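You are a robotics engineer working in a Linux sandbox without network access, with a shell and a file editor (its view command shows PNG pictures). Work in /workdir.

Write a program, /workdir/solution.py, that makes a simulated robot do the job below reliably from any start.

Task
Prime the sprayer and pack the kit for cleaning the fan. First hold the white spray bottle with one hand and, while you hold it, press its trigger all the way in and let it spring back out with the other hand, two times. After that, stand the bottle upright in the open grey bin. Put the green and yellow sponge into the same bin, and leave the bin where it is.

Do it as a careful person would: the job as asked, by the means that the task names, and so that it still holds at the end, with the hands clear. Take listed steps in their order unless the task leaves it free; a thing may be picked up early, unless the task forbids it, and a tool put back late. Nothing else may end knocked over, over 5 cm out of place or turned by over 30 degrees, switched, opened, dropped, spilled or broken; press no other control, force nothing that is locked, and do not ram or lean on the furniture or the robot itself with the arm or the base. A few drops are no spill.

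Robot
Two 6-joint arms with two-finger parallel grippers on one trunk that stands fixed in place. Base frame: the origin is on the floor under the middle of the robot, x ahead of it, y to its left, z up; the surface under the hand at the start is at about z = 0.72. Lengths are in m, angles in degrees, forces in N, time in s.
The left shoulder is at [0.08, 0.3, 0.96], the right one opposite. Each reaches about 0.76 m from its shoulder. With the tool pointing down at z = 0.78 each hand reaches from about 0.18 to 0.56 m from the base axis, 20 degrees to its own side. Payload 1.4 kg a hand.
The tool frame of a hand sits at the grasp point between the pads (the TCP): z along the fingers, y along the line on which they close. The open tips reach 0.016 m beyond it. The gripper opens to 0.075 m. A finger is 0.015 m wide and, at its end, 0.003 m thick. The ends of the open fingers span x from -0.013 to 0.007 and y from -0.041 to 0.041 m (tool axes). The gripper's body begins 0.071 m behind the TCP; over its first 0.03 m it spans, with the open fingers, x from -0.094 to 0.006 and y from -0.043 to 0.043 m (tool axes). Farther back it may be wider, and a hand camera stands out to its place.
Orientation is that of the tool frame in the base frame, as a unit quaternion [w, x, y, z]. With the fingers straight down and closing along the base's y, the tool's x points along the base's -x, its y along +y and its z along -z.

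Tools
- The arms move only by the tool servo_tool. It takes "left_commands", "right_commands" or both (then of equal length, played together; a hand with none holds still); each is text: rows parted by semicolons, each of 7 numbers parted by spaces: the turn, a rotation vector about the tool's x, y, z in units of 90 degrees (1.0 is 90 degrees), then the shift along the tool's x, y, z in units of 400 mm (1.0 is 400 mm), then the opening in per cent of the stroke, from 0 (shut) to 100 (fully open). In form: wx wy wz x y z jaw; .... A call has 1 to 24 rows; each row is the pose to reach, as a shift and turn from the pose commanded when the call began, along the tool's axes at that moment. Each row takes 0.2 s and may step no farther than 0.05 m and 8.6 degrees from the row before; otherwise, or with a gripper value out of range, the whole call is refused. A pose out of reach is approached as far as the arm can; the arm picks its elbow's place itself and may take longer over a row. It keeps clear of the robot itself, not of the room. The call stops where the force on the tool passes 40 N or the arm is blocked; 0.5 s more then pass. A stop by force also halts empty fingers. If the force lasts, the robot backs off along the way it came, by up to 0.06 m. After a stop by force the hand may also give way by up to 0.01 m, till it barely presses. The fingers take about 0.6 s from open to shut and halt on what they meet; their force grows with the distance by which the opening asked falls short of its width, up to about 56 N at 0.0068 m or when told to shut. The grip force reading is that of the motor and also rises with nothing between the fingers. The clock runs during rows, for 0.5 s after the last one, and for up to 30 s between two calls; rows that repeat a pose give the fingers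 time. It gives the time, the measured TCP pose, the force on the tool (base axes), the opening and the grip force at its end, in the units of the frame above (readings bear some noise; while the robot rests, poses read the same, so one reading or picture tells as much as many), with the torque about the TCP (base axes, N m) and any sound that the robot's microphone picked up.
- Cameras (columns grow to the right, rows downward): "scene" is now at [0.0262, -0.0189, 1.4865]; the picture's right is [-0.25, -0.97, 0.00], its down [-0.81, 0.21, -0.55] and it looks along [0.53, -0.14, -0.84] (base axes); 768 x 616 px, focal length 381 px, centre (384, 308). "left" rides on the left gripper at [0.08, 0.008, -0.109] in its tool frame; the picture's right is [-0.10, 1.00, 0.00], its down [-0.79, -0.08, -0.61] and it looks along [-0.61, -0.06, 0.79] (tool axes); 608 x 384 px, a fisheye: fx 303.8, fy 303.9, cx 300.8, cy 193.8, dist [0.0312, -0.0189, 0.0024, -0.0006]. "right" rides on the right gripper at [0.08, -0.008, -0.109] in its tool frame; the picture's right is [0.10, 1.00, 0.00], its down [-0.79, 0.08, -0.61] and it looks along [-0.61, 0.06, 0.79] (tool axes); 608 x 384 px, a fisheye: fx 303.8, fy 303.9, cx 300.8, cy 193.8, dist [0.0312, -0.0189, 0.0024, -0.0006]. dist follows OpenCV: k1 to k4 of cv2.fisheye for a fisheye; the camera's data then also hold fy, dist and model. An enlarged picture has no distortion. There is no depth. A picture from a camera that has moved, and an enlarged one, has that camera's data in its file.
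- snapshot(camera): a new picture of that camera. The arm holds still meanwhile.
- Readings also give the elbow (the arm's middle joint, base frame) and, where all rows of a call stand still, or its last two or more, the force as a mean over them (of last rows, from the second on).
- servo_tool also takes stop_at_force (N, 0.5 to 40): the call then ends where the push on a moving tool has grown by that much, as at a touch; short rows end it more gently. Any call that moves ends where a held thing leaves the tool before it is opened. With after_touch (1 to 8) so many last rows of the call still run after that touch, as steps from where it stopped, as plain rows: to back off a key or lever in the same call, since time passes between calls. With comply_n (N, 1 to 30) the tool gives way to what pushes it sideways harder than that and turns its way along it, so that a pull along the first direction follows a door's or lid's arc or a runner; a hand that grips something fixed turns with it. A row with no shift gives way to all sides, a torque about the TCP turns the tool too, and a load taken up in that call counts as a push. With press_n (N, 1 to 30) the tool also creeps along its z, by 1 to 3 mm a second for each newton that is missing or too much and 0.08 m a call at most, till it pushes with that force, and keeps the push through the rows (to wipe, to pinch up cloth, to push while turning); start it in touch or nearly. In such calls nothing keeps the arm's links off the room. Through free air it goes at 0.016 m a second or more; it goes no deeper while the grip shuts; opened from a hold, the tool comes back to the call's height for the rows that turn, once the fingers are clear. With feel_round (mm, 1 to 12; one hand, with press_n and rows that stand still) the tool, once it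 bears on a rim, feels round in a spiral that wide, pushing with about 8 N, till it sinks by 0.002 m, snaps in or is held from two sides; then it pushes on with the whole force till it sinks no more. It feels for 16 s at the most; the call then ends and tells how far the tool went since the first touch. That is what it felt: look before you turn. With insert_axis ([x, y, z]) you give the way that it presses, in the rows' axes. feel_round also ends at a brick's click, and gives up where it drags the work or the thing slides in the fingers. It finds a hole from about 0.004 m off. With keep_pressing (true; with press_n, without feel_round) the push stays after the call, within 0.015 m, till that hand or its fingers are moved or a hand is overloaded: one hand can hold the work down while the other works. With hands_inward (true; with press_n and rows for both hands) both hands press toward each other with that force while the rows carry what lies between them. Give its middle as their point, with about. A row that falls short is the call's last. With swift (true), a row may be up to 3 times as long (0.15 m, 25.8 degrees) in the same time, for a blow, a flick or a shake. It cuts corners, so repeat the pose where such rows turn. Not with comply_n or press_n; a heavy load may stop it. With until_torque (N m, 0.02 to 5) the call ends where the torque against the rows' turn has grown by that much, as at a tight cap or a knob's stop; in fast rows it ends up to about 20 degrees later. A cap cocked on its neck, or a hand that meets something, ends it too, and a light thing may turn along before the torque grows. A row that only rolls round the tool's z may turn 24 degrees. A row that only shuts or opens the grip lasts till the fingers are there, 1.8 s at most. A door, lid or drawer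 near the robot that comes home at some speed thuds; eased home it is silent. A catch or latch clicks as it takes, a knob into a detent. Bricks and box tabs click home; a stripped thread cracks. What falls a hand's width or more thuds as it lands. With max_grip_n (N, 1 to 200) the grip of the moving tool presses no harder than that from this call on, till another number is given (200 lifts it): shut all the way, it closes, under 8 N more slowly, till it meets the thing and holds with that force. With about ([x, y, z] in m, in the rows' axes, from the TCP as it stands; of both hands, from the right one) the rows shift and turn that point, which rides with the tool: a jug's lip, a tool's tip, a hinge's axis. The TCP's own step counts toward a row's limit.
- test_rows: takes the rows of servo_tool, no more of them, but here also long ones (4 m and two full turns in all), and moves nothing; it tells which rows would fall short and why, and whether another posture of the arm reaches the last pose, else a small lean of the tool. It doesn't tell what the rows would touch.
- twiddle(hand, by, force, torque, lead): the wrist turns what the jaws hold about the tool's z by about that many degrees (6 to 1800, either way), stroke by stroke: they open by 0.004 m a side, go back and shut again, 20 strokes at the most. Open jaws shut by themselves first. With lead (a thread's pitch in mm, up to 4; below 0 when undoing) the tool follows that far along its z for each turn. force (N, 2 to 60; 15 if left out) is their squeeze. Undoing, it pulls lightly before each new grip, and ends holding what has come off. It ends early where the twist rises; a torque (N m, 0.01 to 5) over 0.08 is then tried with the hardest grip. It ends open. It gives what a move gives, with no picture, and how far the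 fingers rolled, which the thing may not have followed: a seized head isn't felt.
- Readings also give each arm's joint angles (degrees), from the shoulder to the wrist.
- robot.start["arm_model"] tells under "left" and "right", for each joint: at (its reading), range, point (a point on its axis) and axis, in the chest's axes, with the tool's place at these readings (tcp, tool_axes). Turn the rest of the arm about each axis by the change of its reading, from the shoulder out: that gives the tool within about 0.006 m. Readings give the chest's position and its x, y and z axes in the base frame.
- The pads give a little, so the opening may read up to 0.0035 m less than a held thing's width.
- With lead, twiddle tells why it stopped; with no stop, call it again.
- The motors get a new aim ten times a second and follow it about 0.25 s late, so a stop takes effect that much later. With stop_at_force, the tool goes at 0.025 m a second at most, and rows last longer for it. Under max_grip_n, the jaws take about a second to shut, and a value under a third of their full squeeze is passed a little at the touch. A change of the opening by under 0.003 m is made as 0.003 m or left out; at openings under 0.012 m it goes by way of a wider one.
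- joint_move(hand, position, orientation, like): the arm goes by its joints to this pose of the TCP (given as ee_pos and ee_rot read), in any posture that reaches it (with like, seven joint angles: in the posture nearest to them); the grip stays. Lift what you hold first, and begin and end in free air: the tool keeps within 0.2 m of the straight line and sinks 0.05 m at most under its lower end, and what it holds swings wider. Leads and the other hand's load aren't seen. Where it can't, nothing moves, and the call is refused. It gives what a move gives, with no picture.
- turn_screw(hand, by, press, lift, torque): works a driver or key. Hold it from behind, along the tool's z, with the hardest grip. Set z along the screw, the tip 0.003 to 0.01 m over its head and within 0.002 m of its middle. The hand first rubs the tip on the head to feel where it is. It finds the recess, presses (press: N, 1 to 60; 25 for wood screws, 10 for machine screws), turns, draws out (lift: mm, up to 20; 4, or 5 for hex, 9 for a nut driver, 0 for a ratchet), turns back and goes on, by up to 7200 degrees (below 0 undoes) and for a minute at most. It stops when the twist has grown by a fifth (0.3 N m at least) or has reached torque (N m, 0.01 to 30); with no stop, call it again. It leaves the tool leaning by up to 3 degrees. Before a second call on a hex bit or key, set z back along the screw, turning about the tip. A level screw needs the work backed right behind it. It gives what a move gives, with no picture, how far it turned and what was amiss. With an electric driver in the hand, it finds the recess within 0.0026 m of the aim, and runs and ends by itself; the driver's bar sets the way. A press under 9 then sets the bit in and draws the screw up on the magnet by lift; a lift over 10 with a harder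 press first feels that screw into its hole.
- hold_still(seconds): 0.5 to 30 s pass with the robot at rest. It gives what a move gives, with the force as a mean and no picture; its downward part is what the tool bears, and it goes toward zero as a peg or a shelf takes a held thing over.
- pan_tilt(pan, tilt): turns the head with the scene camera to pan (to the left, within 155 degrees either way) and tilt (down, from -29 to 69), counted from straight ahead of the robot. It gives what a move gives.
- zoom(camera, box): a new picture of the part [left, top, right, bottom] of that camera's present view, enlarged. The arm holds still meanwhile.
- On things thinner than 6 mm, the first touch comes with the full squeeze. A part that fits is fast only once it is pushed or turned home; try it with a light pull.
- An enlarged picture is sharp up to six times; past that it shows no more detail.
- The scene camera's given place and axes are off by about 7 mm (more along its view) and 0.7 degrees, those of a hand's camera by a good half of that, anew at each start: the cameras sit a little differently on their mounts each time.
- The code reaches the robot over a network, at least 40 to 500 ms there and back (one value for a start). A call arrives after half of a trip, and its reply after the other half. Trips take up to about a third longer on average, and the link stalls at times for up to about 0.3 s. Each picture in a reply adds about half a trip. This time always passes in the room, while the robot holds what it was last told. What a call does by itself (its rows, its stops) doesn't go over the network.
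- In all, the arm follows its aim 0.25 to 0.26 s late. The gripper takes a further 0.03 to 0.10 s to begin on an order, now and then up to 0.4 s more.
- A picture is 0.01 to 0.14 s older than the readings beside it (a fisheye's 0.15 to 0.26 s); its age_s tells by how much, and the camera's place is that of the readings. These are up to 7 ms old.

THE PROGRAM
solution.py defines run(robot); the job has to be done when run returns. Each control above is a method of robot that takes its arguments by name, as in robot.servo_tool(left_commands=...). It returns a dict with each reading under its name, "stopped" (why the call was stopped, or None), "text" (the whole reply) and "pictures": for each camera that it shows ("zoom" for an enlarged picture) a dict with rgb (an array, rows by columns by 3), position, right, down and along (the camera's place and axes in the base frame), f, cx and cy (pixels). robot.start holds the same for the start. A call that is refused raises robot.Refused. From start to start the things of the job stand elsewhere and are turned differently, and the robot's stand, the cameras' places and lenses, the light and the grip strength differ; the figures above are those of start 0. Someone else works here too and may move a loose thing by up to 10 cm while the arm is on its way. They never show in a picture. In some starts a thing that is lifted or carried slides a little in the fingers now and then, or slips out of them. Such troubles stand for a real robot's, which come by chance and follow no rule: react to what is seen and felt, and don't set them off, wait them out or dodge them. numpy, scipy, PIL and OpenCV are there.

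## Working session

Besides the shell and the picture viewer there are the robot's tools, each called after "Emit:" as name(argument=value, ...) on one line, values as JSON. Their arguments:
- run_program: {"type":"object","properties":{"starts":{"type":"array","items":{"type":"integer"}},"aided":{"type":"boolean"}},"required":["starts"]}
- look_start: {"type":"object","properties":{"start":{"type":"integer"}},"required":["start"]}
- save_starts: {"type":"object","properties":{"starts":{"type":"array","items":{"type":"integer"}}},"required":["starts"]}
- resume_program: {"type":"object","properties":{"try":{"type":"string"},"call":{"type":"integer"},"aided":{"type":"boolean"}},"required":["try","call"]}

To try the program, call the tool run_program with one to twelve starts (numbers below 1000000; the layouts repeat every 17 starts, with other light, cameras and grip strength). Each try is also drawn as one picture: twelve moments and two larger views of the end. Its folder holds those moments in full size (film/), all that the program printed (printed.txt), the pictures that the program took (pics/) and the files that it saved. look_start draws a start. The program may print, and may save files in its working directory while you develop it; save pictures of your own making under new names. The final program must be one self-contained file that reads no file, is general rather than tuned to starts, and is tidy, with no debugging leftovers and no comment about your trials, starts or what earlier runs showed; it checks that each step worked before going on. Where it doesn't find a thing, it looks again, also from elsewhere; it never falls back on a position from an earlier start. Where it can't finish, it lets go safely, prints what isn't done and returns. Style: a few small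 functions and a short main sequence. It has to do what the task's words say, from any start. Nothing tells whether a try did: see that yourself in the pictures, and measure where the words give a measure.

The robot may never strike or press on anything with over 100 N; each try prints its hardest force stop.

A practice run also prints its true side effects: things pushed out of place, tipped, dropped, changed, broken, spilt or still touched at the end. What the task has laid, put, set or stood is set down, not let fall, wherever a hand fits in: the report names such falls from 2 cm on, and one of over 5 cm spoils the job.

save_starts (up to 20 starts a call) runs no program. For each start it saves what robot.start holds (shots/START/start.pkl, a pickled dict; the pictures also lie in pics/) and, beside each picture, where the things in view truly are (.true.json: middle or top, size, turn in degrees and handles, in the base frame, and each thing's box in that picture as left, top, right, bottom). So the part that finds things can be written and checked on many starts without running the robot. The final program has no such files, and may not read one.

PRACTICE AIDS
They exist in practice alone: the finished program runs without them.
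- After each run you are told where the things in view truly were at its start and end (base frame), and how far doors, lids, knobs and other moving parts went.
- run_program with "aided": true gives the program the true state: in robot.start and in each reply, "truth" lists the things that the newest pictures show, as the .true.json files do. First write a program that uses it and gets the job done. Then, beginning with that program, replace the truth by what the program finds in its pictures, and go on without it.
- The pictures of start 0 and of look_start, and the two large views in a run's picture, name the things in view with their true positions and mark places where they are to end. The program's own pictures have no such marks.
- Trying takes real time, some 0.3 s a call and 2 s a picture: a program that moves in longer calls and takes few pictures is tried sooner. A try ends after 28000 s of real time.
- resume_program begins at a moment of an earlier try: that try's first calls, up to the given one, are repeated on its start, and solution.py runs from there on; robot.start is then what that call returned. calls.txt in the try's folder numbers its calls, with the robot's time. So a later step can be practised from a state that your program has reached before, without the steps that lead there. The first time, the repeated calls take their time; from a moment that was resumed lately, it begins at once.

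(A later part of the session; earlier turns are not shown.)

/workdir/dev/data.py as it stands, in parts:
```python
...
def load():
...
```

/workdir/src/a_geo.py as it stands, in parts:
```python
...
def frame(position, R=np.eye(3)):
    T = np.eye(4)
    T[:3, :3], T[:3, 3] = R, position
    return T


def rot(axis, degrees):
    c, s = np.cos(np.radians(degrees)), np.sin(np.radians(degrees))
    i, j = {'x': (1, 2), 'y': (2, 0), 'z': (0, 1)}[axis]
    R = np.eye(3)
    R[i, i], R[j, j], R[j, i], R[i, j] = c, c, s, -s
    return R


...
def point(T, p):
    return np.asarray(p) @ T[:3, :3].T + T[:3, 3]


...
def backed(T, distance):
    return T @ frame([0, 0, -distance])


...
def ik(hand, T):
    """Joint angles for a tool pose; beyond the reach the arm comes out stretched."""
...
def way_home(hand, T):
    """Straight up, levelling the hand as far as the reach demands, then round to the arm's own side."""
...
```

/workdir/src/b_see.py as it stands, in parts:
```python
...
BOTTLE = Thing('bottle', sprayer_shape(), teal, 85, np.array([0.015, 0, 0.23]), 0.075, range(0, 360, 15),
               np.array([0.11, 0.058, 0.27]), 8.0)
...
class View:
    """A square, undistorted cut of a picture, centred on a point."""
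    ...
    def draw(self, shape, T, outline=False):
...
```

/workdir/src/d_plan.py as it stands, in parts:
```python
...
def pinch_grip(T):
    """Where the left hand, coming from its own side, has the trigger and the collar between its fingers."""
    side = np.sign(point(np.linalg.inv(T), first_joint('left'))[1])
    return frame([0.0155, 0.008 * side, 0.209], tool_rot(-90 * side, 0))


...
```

Emit:
run_program(starts=[15], aided=true)

```text
start 15: the program ran to its end; ended at 184 s after 114 calls; force stops 2, the hardest at 43 N; side effects: spray is still touched; picture: runs/018_start15/film.png
truly, at the start (base frame, m): spray bottle middle [0.47, 0.154, 0.855], turned 8.0 degrees; spray bottle trigger middle [0.433, 0.148, 0.945], turned to -0.0 degrees (shut 0.0, open 20.0); parts bin middle [0.449, -0.24, 0.784], turned -90.0 degrees; sponge middle [0.469, -0.042, 0.736]; pivot nut middle [0.65, 0.121, 0.723], turned -70.0 degrees; pivot bolt middle [0.633, 0.089, 0.725], turned -93.0 degrees; swing cord toggle middle [0.711, -0.2, 0.725], turned -98.0 degrees; speed knob middle [0.626, 0.05, 0.737], turned -50.0 degrees; cross-head screwdriver middle [0.775, -0.144, 0.733], turned 93.0 degrees; mains cord middle [0.75, -0.179, 0.732]
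truly, at the end (base frame, m): spray bottle middle [0.403, 0.066, 0.856], turned -94.0 degrees; spray bottle trigger middle [0.407, 0.106, 0.945], turned to -0.0 degrees (shut 0.0, open 20.0); parts bin middle [0.449, -0.24, 0.784], turned -90.0 degrees; sponge middle [0.469, -0.042, 0.736]; speed knob middle [0.626, 0.05, 0.737], turned -50.0 degrees; pivot bolt middle [0.633, 0.089, 0.725], turned -93.0 degrees; plate screw middle [0.624, 0.14, 0.722], turned 133.0 degrees; plate screw middle [0.635, 0.159, 0.722], turned -32.0 degrees; plate screw middle [0.64, 0.147, 0.722], turned 88.0 degrees; pivot nut middle [0.65, 0.121, 0.723], turned -70.0 degrees; plate screw middle [0.645, 0.155, 0.722], turned 75.0 degrees; plate screw middle [0.645, 0.164, 0.722], turned 67.0 degrees; plate screw middle [0.649, 0.176, 0.722], turned 18.0 degrees; front guard middle [0.843, 0.129, 0.93], turned 18.0 degrees
truly, parts that move: spray bottle trigger turns from 0 (shut) to 20 (open) degrees: -0 at the start, -0 to -0 on the way, -0 at the end; fan rotor turns from 0 (shut) to 360 (open) degrees: 0 at the start, 0 to 0 on the way, 0 at the end
Not done: the left hand is caught
```

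```bash
cd /workdir && cat runs/018_start15/notes.txt | tail -n +20 | grep -v 'locate [bs][ip]' | cut -c1-190
```

```text
 51.2 locate bottle [0.42  0.109] 90 0.78 vs truth [-10.  -2.   0.] 1
 51.2 final grip bottle 0.057 pitch 45
 57.9 sight right bottle [12. 18.  2.] [ 0.9 -5.5 -1. ] 0.88 vs truth [ 2. 16.  2.] 0
 60.0 sight right bottle [-3. -7.  3.] [ 1.3 -5.5 -0.2] 0.91 vs truth [-1.  9.  5.] -0
 63.7 close right [0.428 0.093 1.006] err [ 1.  0. -0.] lead 4 w 0.0749 0.2
 66.4 close right [0.428 0.121 0.977] err [-0.  1. -1.] lead 4 w 0.0749 0.0
 68.2 shut right [0.426 0.122 0.977] err [-2.  2. -0.] lead 5 w 0.0239 58.1
 68.2       truth bottle [0.429, 0.117, 0.855] [0.72, 0.99] tilt 0 yaw 90 trig -0.0
 70.8 STOP right stopped in row 7 (right hand): the held thing left the tool; the commanded pose is now the measured one
 70.8 TROUBLE stopped in row 7 (right hand): the held thing left the tool; the commanded pose is now the measured one
 79.3 locate bottle [0.419 0.106] 90 0.77 vs truth [-10.  -1.   0.] 2
 79.3 final grip bottle 0.057 pitch 45
 86.0 sight right bottle [11. 16.  2.] [ 0.6 -5.  -1.4] 0.87 vs truth [ 1. 15.  2.] 0
 88.1 sight right bottle [-4. -9.  5.] [ 0.1 -4.6 -0.7] 0.90 vs truth [-2.  6.  7.] -1
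 91.8 close right [0.426 0.085 1.008] err [ 1. -0. -0.] lead 3 w 0.0749 0.2
 94.5 close right [0.427 0.113 0.979] err [ 0. -1. -1.] lead 6 w 0.0749 0.1
 96.3 shut right [0.425 0.115 0.98 ] err [-1.  1. -0.] lead 6 w 0.0239 57.8
 96.3       truth bottle [0.428, 0.114, 0.855] [0.72, 0.99] tilt 1 yaw 88 trig -0.0
 98.7 carried right [0.427 0.116 1.013] err [1. 3. 7.] lead 47 w 0.0239 58.1
 98.7       truth bottle [0.432, 0.116, 0.886] [0.75, 1.021] tilt 1 yaw 88 trig -0.0
102.5 STOP left stopped in row 15 (left hand): the force on the tool passed its limit at 40 N (the readings are from after the stop); the commanded pose is now the measured one
102.5 TROUBLE stopped in row 15 (left hand): the force on the tool passed its limit at 40 N (the readings are from after the stop); the commanded pose is now the measured one
116.2 locate bottle [0.404 0.077] 89 0.79 vs truth [-9. -2.  0.] 1
116.2 final grip bottle 0.057 pitch 45
122.8 sight right bottle [12. 22. -4.] [ 0.9 -5.  -1.5] 0.83 vs truth [ 2. 20. -4.] -0
124.8 sight right bottle [ -5. -14.  10.] [ 0.7 -1.4 -1.3] 0.87 vs truth [-3.  6.  7.] -2
129.4 close right [0.407 0.056 1.006] err [-1. -1. -2.] lead 38 w 0.0749 0.1
134.2 close right [0.41  0.086 0.982] err [1. 1. 2.] lead 38 w 0.0749 0.1
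136.0 shut right [0.408 0.085 0.979] err [-1.  1. -0.] lead 41 w 0.0239 58.6
136.0       truth bottle [0.412, 0.084, 0.855] [0.72, 0.99] tilt 1 yaw 87 trig -0.0
137.6 carried right [0.409 0.084 0.981] err [ -1.  -1. -24.] lead 62 w 0.0239 58.1
137.6       truth bottle [0.41, 0.078, 0.856] [0.719, 0.993] tilt 2 yaw 87 trig -0.0
141.0 STOP left stopped in row 13 (left hand): the force on the tool passed its limit at 43 N (the readings are from after the stop); the commanded pose is now the measured one
141.0 TROUBLE stopped in row 13 (left hand): the force on the tool passed its limit at 43 N (the readings are from after the stop); the commanded pose is now the measured one
154.0 locate bottle [0.397 0.064] 88 0.79 vs truth [-10.  -2.   0.] 2
154.0 final grip bottle 0.057 pitch 45
160.5 sight right bottle [13. 21. -4.] [ 1.3 -4.6 -1.8] 0.85 vs truth [ 4. 20. -4.] 0
162.6 sight right bottle [ -6. -14.  10.] [ 0.1 -3.5 -0.7] 0.90 vs truth [-2.  6.  6.] -1
167.3 close right [0.402 0.044 1.005] err [ 0.  0. -2.] lead 58 w 0.0749 0.0
171.0 close right [0.405 0.073 0.979] err [1. 1. 0.] lead 60 w 0.0749 0.0
172.8 shut right [0.403 0.073 0.979] err [-1.  2.  0.] lead 60 w 0.0239 58.2
172.8       truth bottle [0.406, 0.072, 0.855] [0.72, 0.99] tilt 0 yaw 86 trig -0.0
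174.4 carried right [0.402 0.072 0.981] err [ -2.   1. -23.] lead 81 w 0.0239 58.0
174.4       truth bottle [0.403, 0.066, 0.856] [0.719, 0.994] tilt 2 yaw 86 trig -0.0
179.8 STOP left left hand out of reach, approached as far as the arm can
179.8 TROUBLE left hand out of reach, approached as far as the arm can
182.2 STOP left left hand out of reach, approached as far as the arm can
183.1 STOP left left hand out of reach, approached as far as the arm can
184.0 STOP left left hand out of reach, approached as far as the arm can
```

View /workdir/runs/018_start15/film.png

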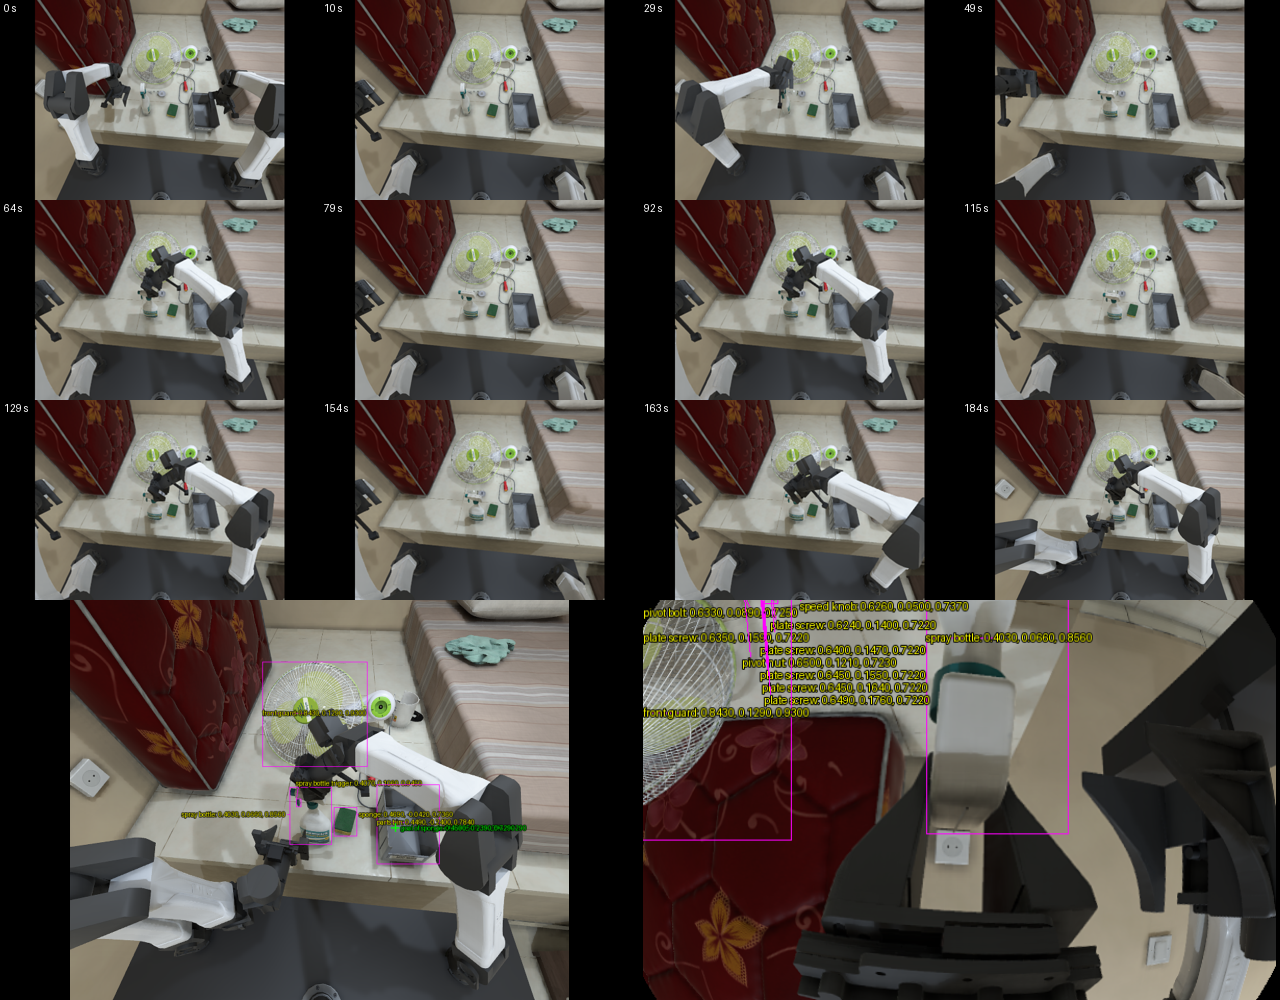

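```bash
cd /workdir && cat > dev/lib.py <<'E'
import sys; sys.path.insert(0,'dev')
_src=''.join(open('src/'+f).read() for f in ('a_geo.py','b_see.py','c_rig.py','d_plan.py','e_job.py'))+open('src/z_dev.py').read()
exec(_src)
E
cat > dev/t14.py <<'E'
exec(open('dev/lib.py').read())
T=frame([0.43,0.11,0.75],rot('z',88))
P=backed(T@pinch_grip(T),0.1)
for p in way_home('left',P): print(p[:3,3],ik('left',p).round(), np.degrees(np.arcsin(-p[2,2])).round())
print(ik('left',T@pinch_grip(T)))
import json
print(pickle.load(open('shots/0/start.pkl','rb'))['arm_model']['left'])
E
python dev/t14.py
```

```text
[0.323 0.129 0.959] [-60.  -6. 170. -74.  58.   0.] -0.0
[0.308 0.154 0.96 ] [-60.  -9. 178. -82.  58.   0.] -2.0
[0.293 0.179 0.962] [-60. -12. 185. -91.  58.  -0.] -4.0
[0.279 0.204 0.963] [ -60.   -4.  193. -110.   58.    0.] -6.0
[0.264 0.229 0.964] [ -60. -145.  189.   30.   58.   -0.] -8.0
[0.249 0.254 0.966] [ -60. -171.  182.   59.   58.   -0.] -11.0
[0.235 0.279 0.967] [ -60. -176.  175.   67.   58.    0.] -13.0
[0.22  0.305 0.968] [120.  41. 178.  80. -58. 180.] -15.0
[0.206 0.33  0.97 ] [ 120.   41.  171.   90.  -58. -180.] -16.0
[0.191 0.355 0.971] [ 120.   42.  165.   99.  -58. -180.] -18.0
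[0.176 0.38  0.972] [ 120.   44.  159.  107.  -58. -180.] -20.0
[0.162 0.405 0.974] [120.  46. 153. 115. -58. 180.] -22.0
[0.147 0.43  0.975] [120.  48. 147. 123. -58. 180.] -23.0
[0.132 0.455 0.976] [ 120.   51.  141.  130.  -58. -180.] -25.0
[0.118 0.48  0.978] [ 120.   53.  136.  137.  -58. -180.] -26.0
[0.103 0.505 0.979] [120.  56. 130. 145. -58. 180.] -28.0
[0.088 0.53  0.98 ] [120.  58. 124. 152. -58. 180.] -29.0
[0.074 0.555 0.982] [ 120.   60.  118.  159.  -58. -180.] -30.0
[0.059 0.58  0.983] [120.  63. 113. 167. -58. 180.] -31.0
[0.045 0.605 0.984] [120.  65. 107. 174. -58. 180.] -31.0
[0.03  0.63  0.986] [ 120.   68.  101. -178.  -58.  180.] -32.0
[0.015 0.655 0.987] [ 120.   70.   95. -171.  -58.  180.] -32.0
[0.001 0.68  0.988] [ 120.   72.   89. -163.  -58.  180.] -32.0
[-0.014  0.705  0.99 ] [ 120.   75.   82. -155.  -58.  180.] -32.0
[-0.029  0.73   0.991] [ 120.   78.   75. -147.  -58.  180.] -32.0
[-0.043  0.755  0.992] [ 120.   81.   67. -138.  -58.  180.] -32.0
[-0.058  0.78   0.994] [ 120.   84.   59. -129.  -58.  180.] -31.0
[-0.073  0.805  0.995] [ 120.   89.   48. -119.  -58. -180.] -31.0
[-0.087  0.83   0.996] [ 120.   96.   33. -106.  -58. -180.] -30.0
[-0.102  0.855  0.998] [ 120.  104.   14.  -92.  -58. -180.] -29.0
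[-0.116  0.88   0.999] [120. 103.  14. -87. -58. 180.] -28.0
[-0.131  0.905  1.   ] [ 120.  102.   14.  -82.  -58. -180.] -26.0
[-0.146  0.93   1.002] [ 120.  101.   14.  -77.  -58. -180.] -25.0
[-0.16   0.955  1.003] [ 120.  100.   14.  -72.  -58. -180.] -23.0
[-0.175  0.981  1.004] [120. 100.  14. -67. -58. 180.] -22.0
[-0.19   1.006  1.006] [ 120.   99.   14.  -62.  -58. -180.] -20.0
[-0.204  1.031  1.007] [ 120.   98.   14.  -57.  -58. -180.] -18.0
[-0.219  1.056  1.008] [ 120.   97.   14.  -52.  -58. -180.] -16.0
[-0.233  1.081  1.01 ] [ 120.   96.   14.  -47.  -58. -180.] -15.0
[-0.248  1.106  1.011] [ 120.   95.   14.  -42.  -58. -180.] -13.0
[-0.263  1.131  1.012] [ 120.   94.   14.  -37.  -58. -180.] -11.0
[-0.277  1.156  1.014] [ 120.   93.   14.  -32.  -58. -180.] -8.0
[-0.292  1.181  1.015] [ 120.   92.   14.  -27.  -58. -180.] -6.0
[-0.307  1.206  1.016] [ 120.   91.   14.  -22.  -58. -180.] -4.0
[-0.321  1.231  1.018] [ 120.   90.   14.  -18.  -58. -180.] -2.0
[-0.336  1.256  1.019] [ 120.   89.   14.  -13.  -58. -180.] 0.0
[-0.351  1.281  1.02 ] [ 120.   88.   14.   -8.  -58. -180.] 2.0
[-0.365  1.306  1.022] [ 120.   87.   14.   -3.  -58. -180.] 4.0
[-0.38   1.331  1.023] [ 120.   87.   14.    2.  -58. -180.] 6.0
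[-0.394  1.356  1.024] [ 120.   86.   14.    6.  -58. -180.] 8.0
[-0.409  1.381  1.026] [ 120.   85.   14.   11.  -58. -180.] 11.0
[-0.424  1.406  1.027] [ 120.   85.   14.   15.  -58. -180.] 13.0
[-0.438  1.431  1.028] [ 120.   84.   14.   20.  -58. -180.] 15.0
[-0.453  1.456  1.03 ] [ 120.   84.   14.   25.  -58. -180.] 16.0
[-0.468  1.481  1.031] [ 120.   83.   14.   29.  -58. -180.] 18.0
[-0.482  1.506  1.032] [ 120.   83.   14.   33.  -58. -180.] 20.0
[-0.497  1.531  1.034] [ 120.   82.   14.   38.  -58. -180.] 22.0
[-0.512  1.556  1.035] [ 120.   82.   14.   42.  -58. -180.] 23.0
[-0.526  1.581  1.036] [ 120.   82.   14.   46.  -58. -180.] 25.0
[-0.541  1.606  1.038] [ 120.   82.   14.   51.  -58. -180.] 26.0
[-0.555  1.631  1.039] [ 120.   81.   14.   55.  -58. -180.] 28.0
[-0.57   1.656  1.04 ] [ 120.   81.   14.   59.  -58. -180.] 29.0
[-0.585  1.682  1.042] [ 120.   81.   14.   63.  -58. -180.] 30.0
[-0.599  1.707  1.043] [ 120.   81.   14.   67.  -58. -180.] 31.0
[-0.614  1.732  1.044] [ 120.   81.   14.   71.  -58. -180.] 31.0
[-0.629  1.757  1.046] [ 120.   81.   14.   75.  -58. -180.] 32.0
[-0.643  1.782  1.047] [ 120.   81.   14.   79.  -58. -180.] 32.0
[-0.658  1.807  1.048] [ 120.   81.   14.   83.  -58. -180.] 32.0
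[-0.673  1.832  1.05 ] [ 120.   81.   14.   87.  -58. -180.] 32.0
[-0.687  1.857  1.051] [ 120.   81.   14.   91.  -58. -180.] 32.0
[-0.702  1.882  1.052] [ 120.   81.   14.   95.  -58. -180.] 32.0
[-0.716  1.907  1.054] [ 120.   82.   14.   99.  -58. -180.] 31.0
[-0.731  1.932  1.055] [ 120.   82.   14.  103.  -58. -180.] 31.0
[-0.746  1.957  1.056] [ 120.   82.   14.  106.  -58. -180.] 30.0
[-0.76   1.982  1.058] [ 120.   82.   14.  110.  -58. -180.] 29.0
[-0.775  2.007  1.059] [ 120.   82.   14.  114.  -58. -180.] 28.0
[-0.79   2.032  1.06 ] [ 120.   82.   14.  118.  -58. -180.] 26.0
[-0.804  2.057  1.062] [ 120.   83.   14.  122.  -58. -180.] 25.0
[-0.819  2.082  1.063] [ 120.   83.   14.  125.  -58. -180.] 23.0
[-0.834  2.107  1.064] [ 120.   83.   14.  129.  -58. -180.] 22.0
[-0.848  2.132  1.066] [ 120.   83.   14.  133.  -58. -180.] 20.0
[-0.863  2.157  1.067] [ 120.   84.   14.  137.  -58. -180.] 18.0
[-0.877  2.182  1.068] [ 120.   84.   14.  140.  -58. -180.] 16.0
[-0.892  2.207  1.07 ] [ 120.   84.   14.  144.  -58. -180.] 15.0
[-0.907  2.232  1.071] [ 120.   85.   14.  148.  -58. -180.] 13.0
[-0.921  2.257  1.072] [ 120.   85.   14.  151.  -58. -180.] 11.0
[-0.936  2.282  1.074] [ 120.   85.   14.  155.  -58. -180.] 8.0
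[-0.951  2.307  1.075] [ 120.   85.   14.  159.  -58. -180.] 6.0
[-0.965  2.332  1.076] [ 120.   86.   14.  163.  -58. -180.] 4.0
[-0.98   2.358  1.078] [ 120.   86.   14.  166.  -58. -180.] 2.0
[-0.994  2.383  1.079] [ 120.   86.   14.  170.  -58. -180.] -0.0
[-1.009  2.408  1.08 ] [ 120.   87.   14.  174.  -58. -180.] -2.0
[-1.024  2.433  1.082] [ 120.   87.   14.  177.  -58. -180.] -4.0
[-1.038  2.458  1.083] [ 120.   87.   14. -179.  -58. -180.] -6.0
[-1.053  2.483  1.084] [ 120.   87.   14. -175.  -58. -180.] -8.0
[-1.068  2.508  1.086] [ 120.   88.   14. -171.  -58. -180.] -11.0
[-1.082  2.533  1.087] [ 120.   88.   14. -168.  -58. -180.] -13.0
[-1.097  2.558  1.088] [ 120.   88.   14. -164.  -58. -180.] -15.0
[-1.112  2.583  1.09 ] [ 120.   88.   14. -160.  -58. -180.] -16.0
[-1.126  2.608  1.091] [ 120.   89.   14. -156.  -58. -180.] -18.0
[-1.141  2.633  1.092] [ 120.   89.   14. -152.  -58. -180.] -20.0
[-1.155  2.658  1.094] [ 120.   89.   14. -149.  -58. -180.] -22.0
[-1.17   2.683  1.095] [ 120.   89.   14. -145.  -58. -180.] -23.0
[-1.185  2.708  1.096] [ 120.   89.   14. -141.  -58.  180.] -25.0
[-1.199  2.733  1.098] [ 120.   89.   14. -137.  -58.  180.] -26.0
[-1.214  2.758  1.099] [ 120.   90.   14. -133.  -58.  180.] -28.0
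[-0.029  0.731  1.083] [ 120.   90.   14. -133.  -58.  180.] -28.0
[-0.022  0.735  1.108] [ 119.   87.   16. -130.  -57.  176.] -29.0
[-0.016  0.739  1.133] [ 117.   84.   18. -126.  -55.  173.] -31.0
[-0.009  0.743  1.158] [ 116.   82.   20. -123.  -54.  169.] -33.0
[-0.003  0.748  1.182] [ 114.   79.   22. -119.  -53.  166.] -35.0
[0.003 0.753 1.206] [ 113.   76.   25. -116.  -52.  162.] -37.0
[0.009 0.758 1.229] [ 111.   74.   27. -112.  -51.  158.] -38.0
[0.015 0.764 1.251] [ 110.   71.   29. -109.  -50.  155.] -40.0
[0.022 0.769 1.272] [ 108.   68.   31. -105.  -48.  151.] -41.0
[0.028 0.775 1.292] [ 107.   66.   33. -102.  -47.  147.] -43.0
[0.035 0.781 1.312] [105.  63.  36. -98. -46. 144.] -44.0
[0.042 0.788 1.33 ] [104.  60.  38. -95. -45. 140.] -45.0
[0.049 0.794 1.346] [102.  58.  40. -91. -44. 137.] -46.0
[0.057 0.8   1.362] [101.  55.  42. -88. -43. 133.] -47.0
[0.065 0.806 1.376] [ 99.  52.  44. -84. -41. 129.] -47.0
[0.073 0.811 1.388] [ 98.  50.  46. -81. -40. 126.] -47.0
[0.081 0.816 1.399] [ 96.  47.  49. -77. -39. 122.] -47.0
[0.09  0.821 1.408] [ 95.  44.  51. -74. -38. 118.] -47.0
[0.1   0.825 1.416] [ 93.  42.  53. -70. -37. 115.] -47.0
[0.109 0.829 1.422] [ 92.  39.  55. -67. -36. 111.] -46.0
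[0.119 0.831 1.427] [ 90.  36.  57. -63. -34. 108.] -45.0
[0.13  0.833 1.43 ] [ 89.  34.  60. -60. -33. 104.] -44.0
[0.14  0.834 1.432] [ 87.  31.  62. -56. -32. 100.] -43.0
[0.151 0.834 1.432] [ 85.  28.  64. -53. -31.  97.] -42.0
[0.164 0.832 1.43 ] [ 84.  25.  67. -48. -30.  92.] -39.0
[0.177 0.829 1.426] [ 82.  22.  69. -44. -28.  88.] -37.0
[0.19  0.824 1.419] [ 80.  18.  72. -40. -27.  83.] -35.0
[0.203 0.816 1.411] [ 78.  15.  75. -35. -25.  79.] -32.0
[0.215 0.807 1.401] [ 76.  12.  77. -31. -24.  74.] -29.0
[0.227 0.796 1.389] [ 74.   8.  80. -26. -22.  70.] -26.0
[0.238 0.783 1.376] [ 72.   5.  83. -22. -21.  65.] -23.0
[0.248 0.769 1.361] [ 70.   2.  86. -18. -19.  61.] -19.0
[0.256 0.752 1.345] [ 68.  -2.  88. -13. -18.  56.] -16.0
[0.264 0.735 1.328] [ 67.  -5.  91.  -9. -17.  52.] -12.0
[0.27  0.715 1.31 ] [ 65.  -8.  94.  -5. -15.  47.] -9.0
[0.275 0.695 1.291] [ 63. -12.  97.  -0. -14.  43.] -5.0
[0.278 0.673 1.272] [ 61. -15.  99.   4. -12.  38.] -2.0
[0.279 0.646 1.248] [ 59. -19. 103.   9. -10.  33.] 3.0
[0.278 0.618 1.224] [ 56. -23. 106.  15.  -9.  27.] 7.0
[0.275 0.59  1.199] [ 54. -27. 109.  20.  -7.  22.] 12.0
[0.27  0.562 1.174] [ 52. -31. 112.  25.  -5.  16.] 16.0
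[0.262 0.534 1.149] [ 50. -35. 116.  30.  -3.  11.] 21.0
[0.252 0.506 1.125] [ 47. -39. 119.  36.  -2.   5.] 25.0
[0.24 0.48 1.1 ] [ 45. -43. 122.  41.   0.  -0.] 30.0
[0.24 0.48 1.1 ] [ 45. -43. 122.  41.   0.   0.] 30.0
[-40.623   8.316 155.344 -73.66   38.623   0.   ]
{'at': [0.0, 26.67, 0.0, 93.15, 59.95, 90.25, -0.24], 'range': [[-148.0, 173.0], [-88.0, 118.0], [0.0, 0.0], [2.0, 175.0], [-88.0, 88.0], [2.0, 178.0], [-118.0, 118.0]], 'point': [[0.06, 0.3, -0.0409], [0.08, 0.3, 0.0], [0.08, 0.3, 0.0], [0.1985, 0.3, 0.2359], [0.4409, 0.2999, 0.1661], [0.4807, 0.3, 0.0923], [0.4413, 0.3001, 0.0568]], 'axis': [[0.0, 0.0, -1.0], [0.0001, 1.0, 0.0], [0.0, 0.0, 0.0], [0.0001, 1.0, 0.0], [0.0001, 1.0, 0.0], [1.0, -0.0001, 0.0039], [-0.0039, -0.0043, 1.0]], 'slides': [False, False, False, False, False, False, False], 'tcp': [0.3978, 0.3009, -0.0744], 'tool_axes': [[-1.0, 0.0043, -0.0038], [0.0043, 1.0, 0.0043], [0.0039, 0.0043, -1.0]]}
```

```bash
cd /workdir && cat > dev/t15.py <<'E'
exec(open('dev/lib.py').read())
L=[l for f in sys.argv[1:] for l in pickle.load(open(f+'/looks.pkl','rb')) if l[1]=='bottle']
ims=[]
for hand,name,pic,T,seen,tr,pose,mount in L[:8]:
    v=View(pic,point(seen,BOTTLE.centre),0.07,360)
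    im=np.clip(255*(v.rgb/255)**0.7,0,255).astype(np.uint8)
    for m,c in ((v.draw(BOTTLE.shape,seen),(255,0,0)),(v.draw(BOTTLE.shape,seen,True),(0,0,255))):
        m=(m>0.5).astype(np.uint8); im[(m-cv2.erode(m,np.ones((3,3))))>0]=c
    ims.append(im)
ims+=[ims[0]*0]*(-len(ims)%4)
cv2.imwrite('tmp/a.png',np.vstack([np.hstack(ims[k:k+4]) for k in range(0,len(ims),4)])[...,::-1])
E
python dev/t15.py runs/018_start15
```

```text
(no output)
```

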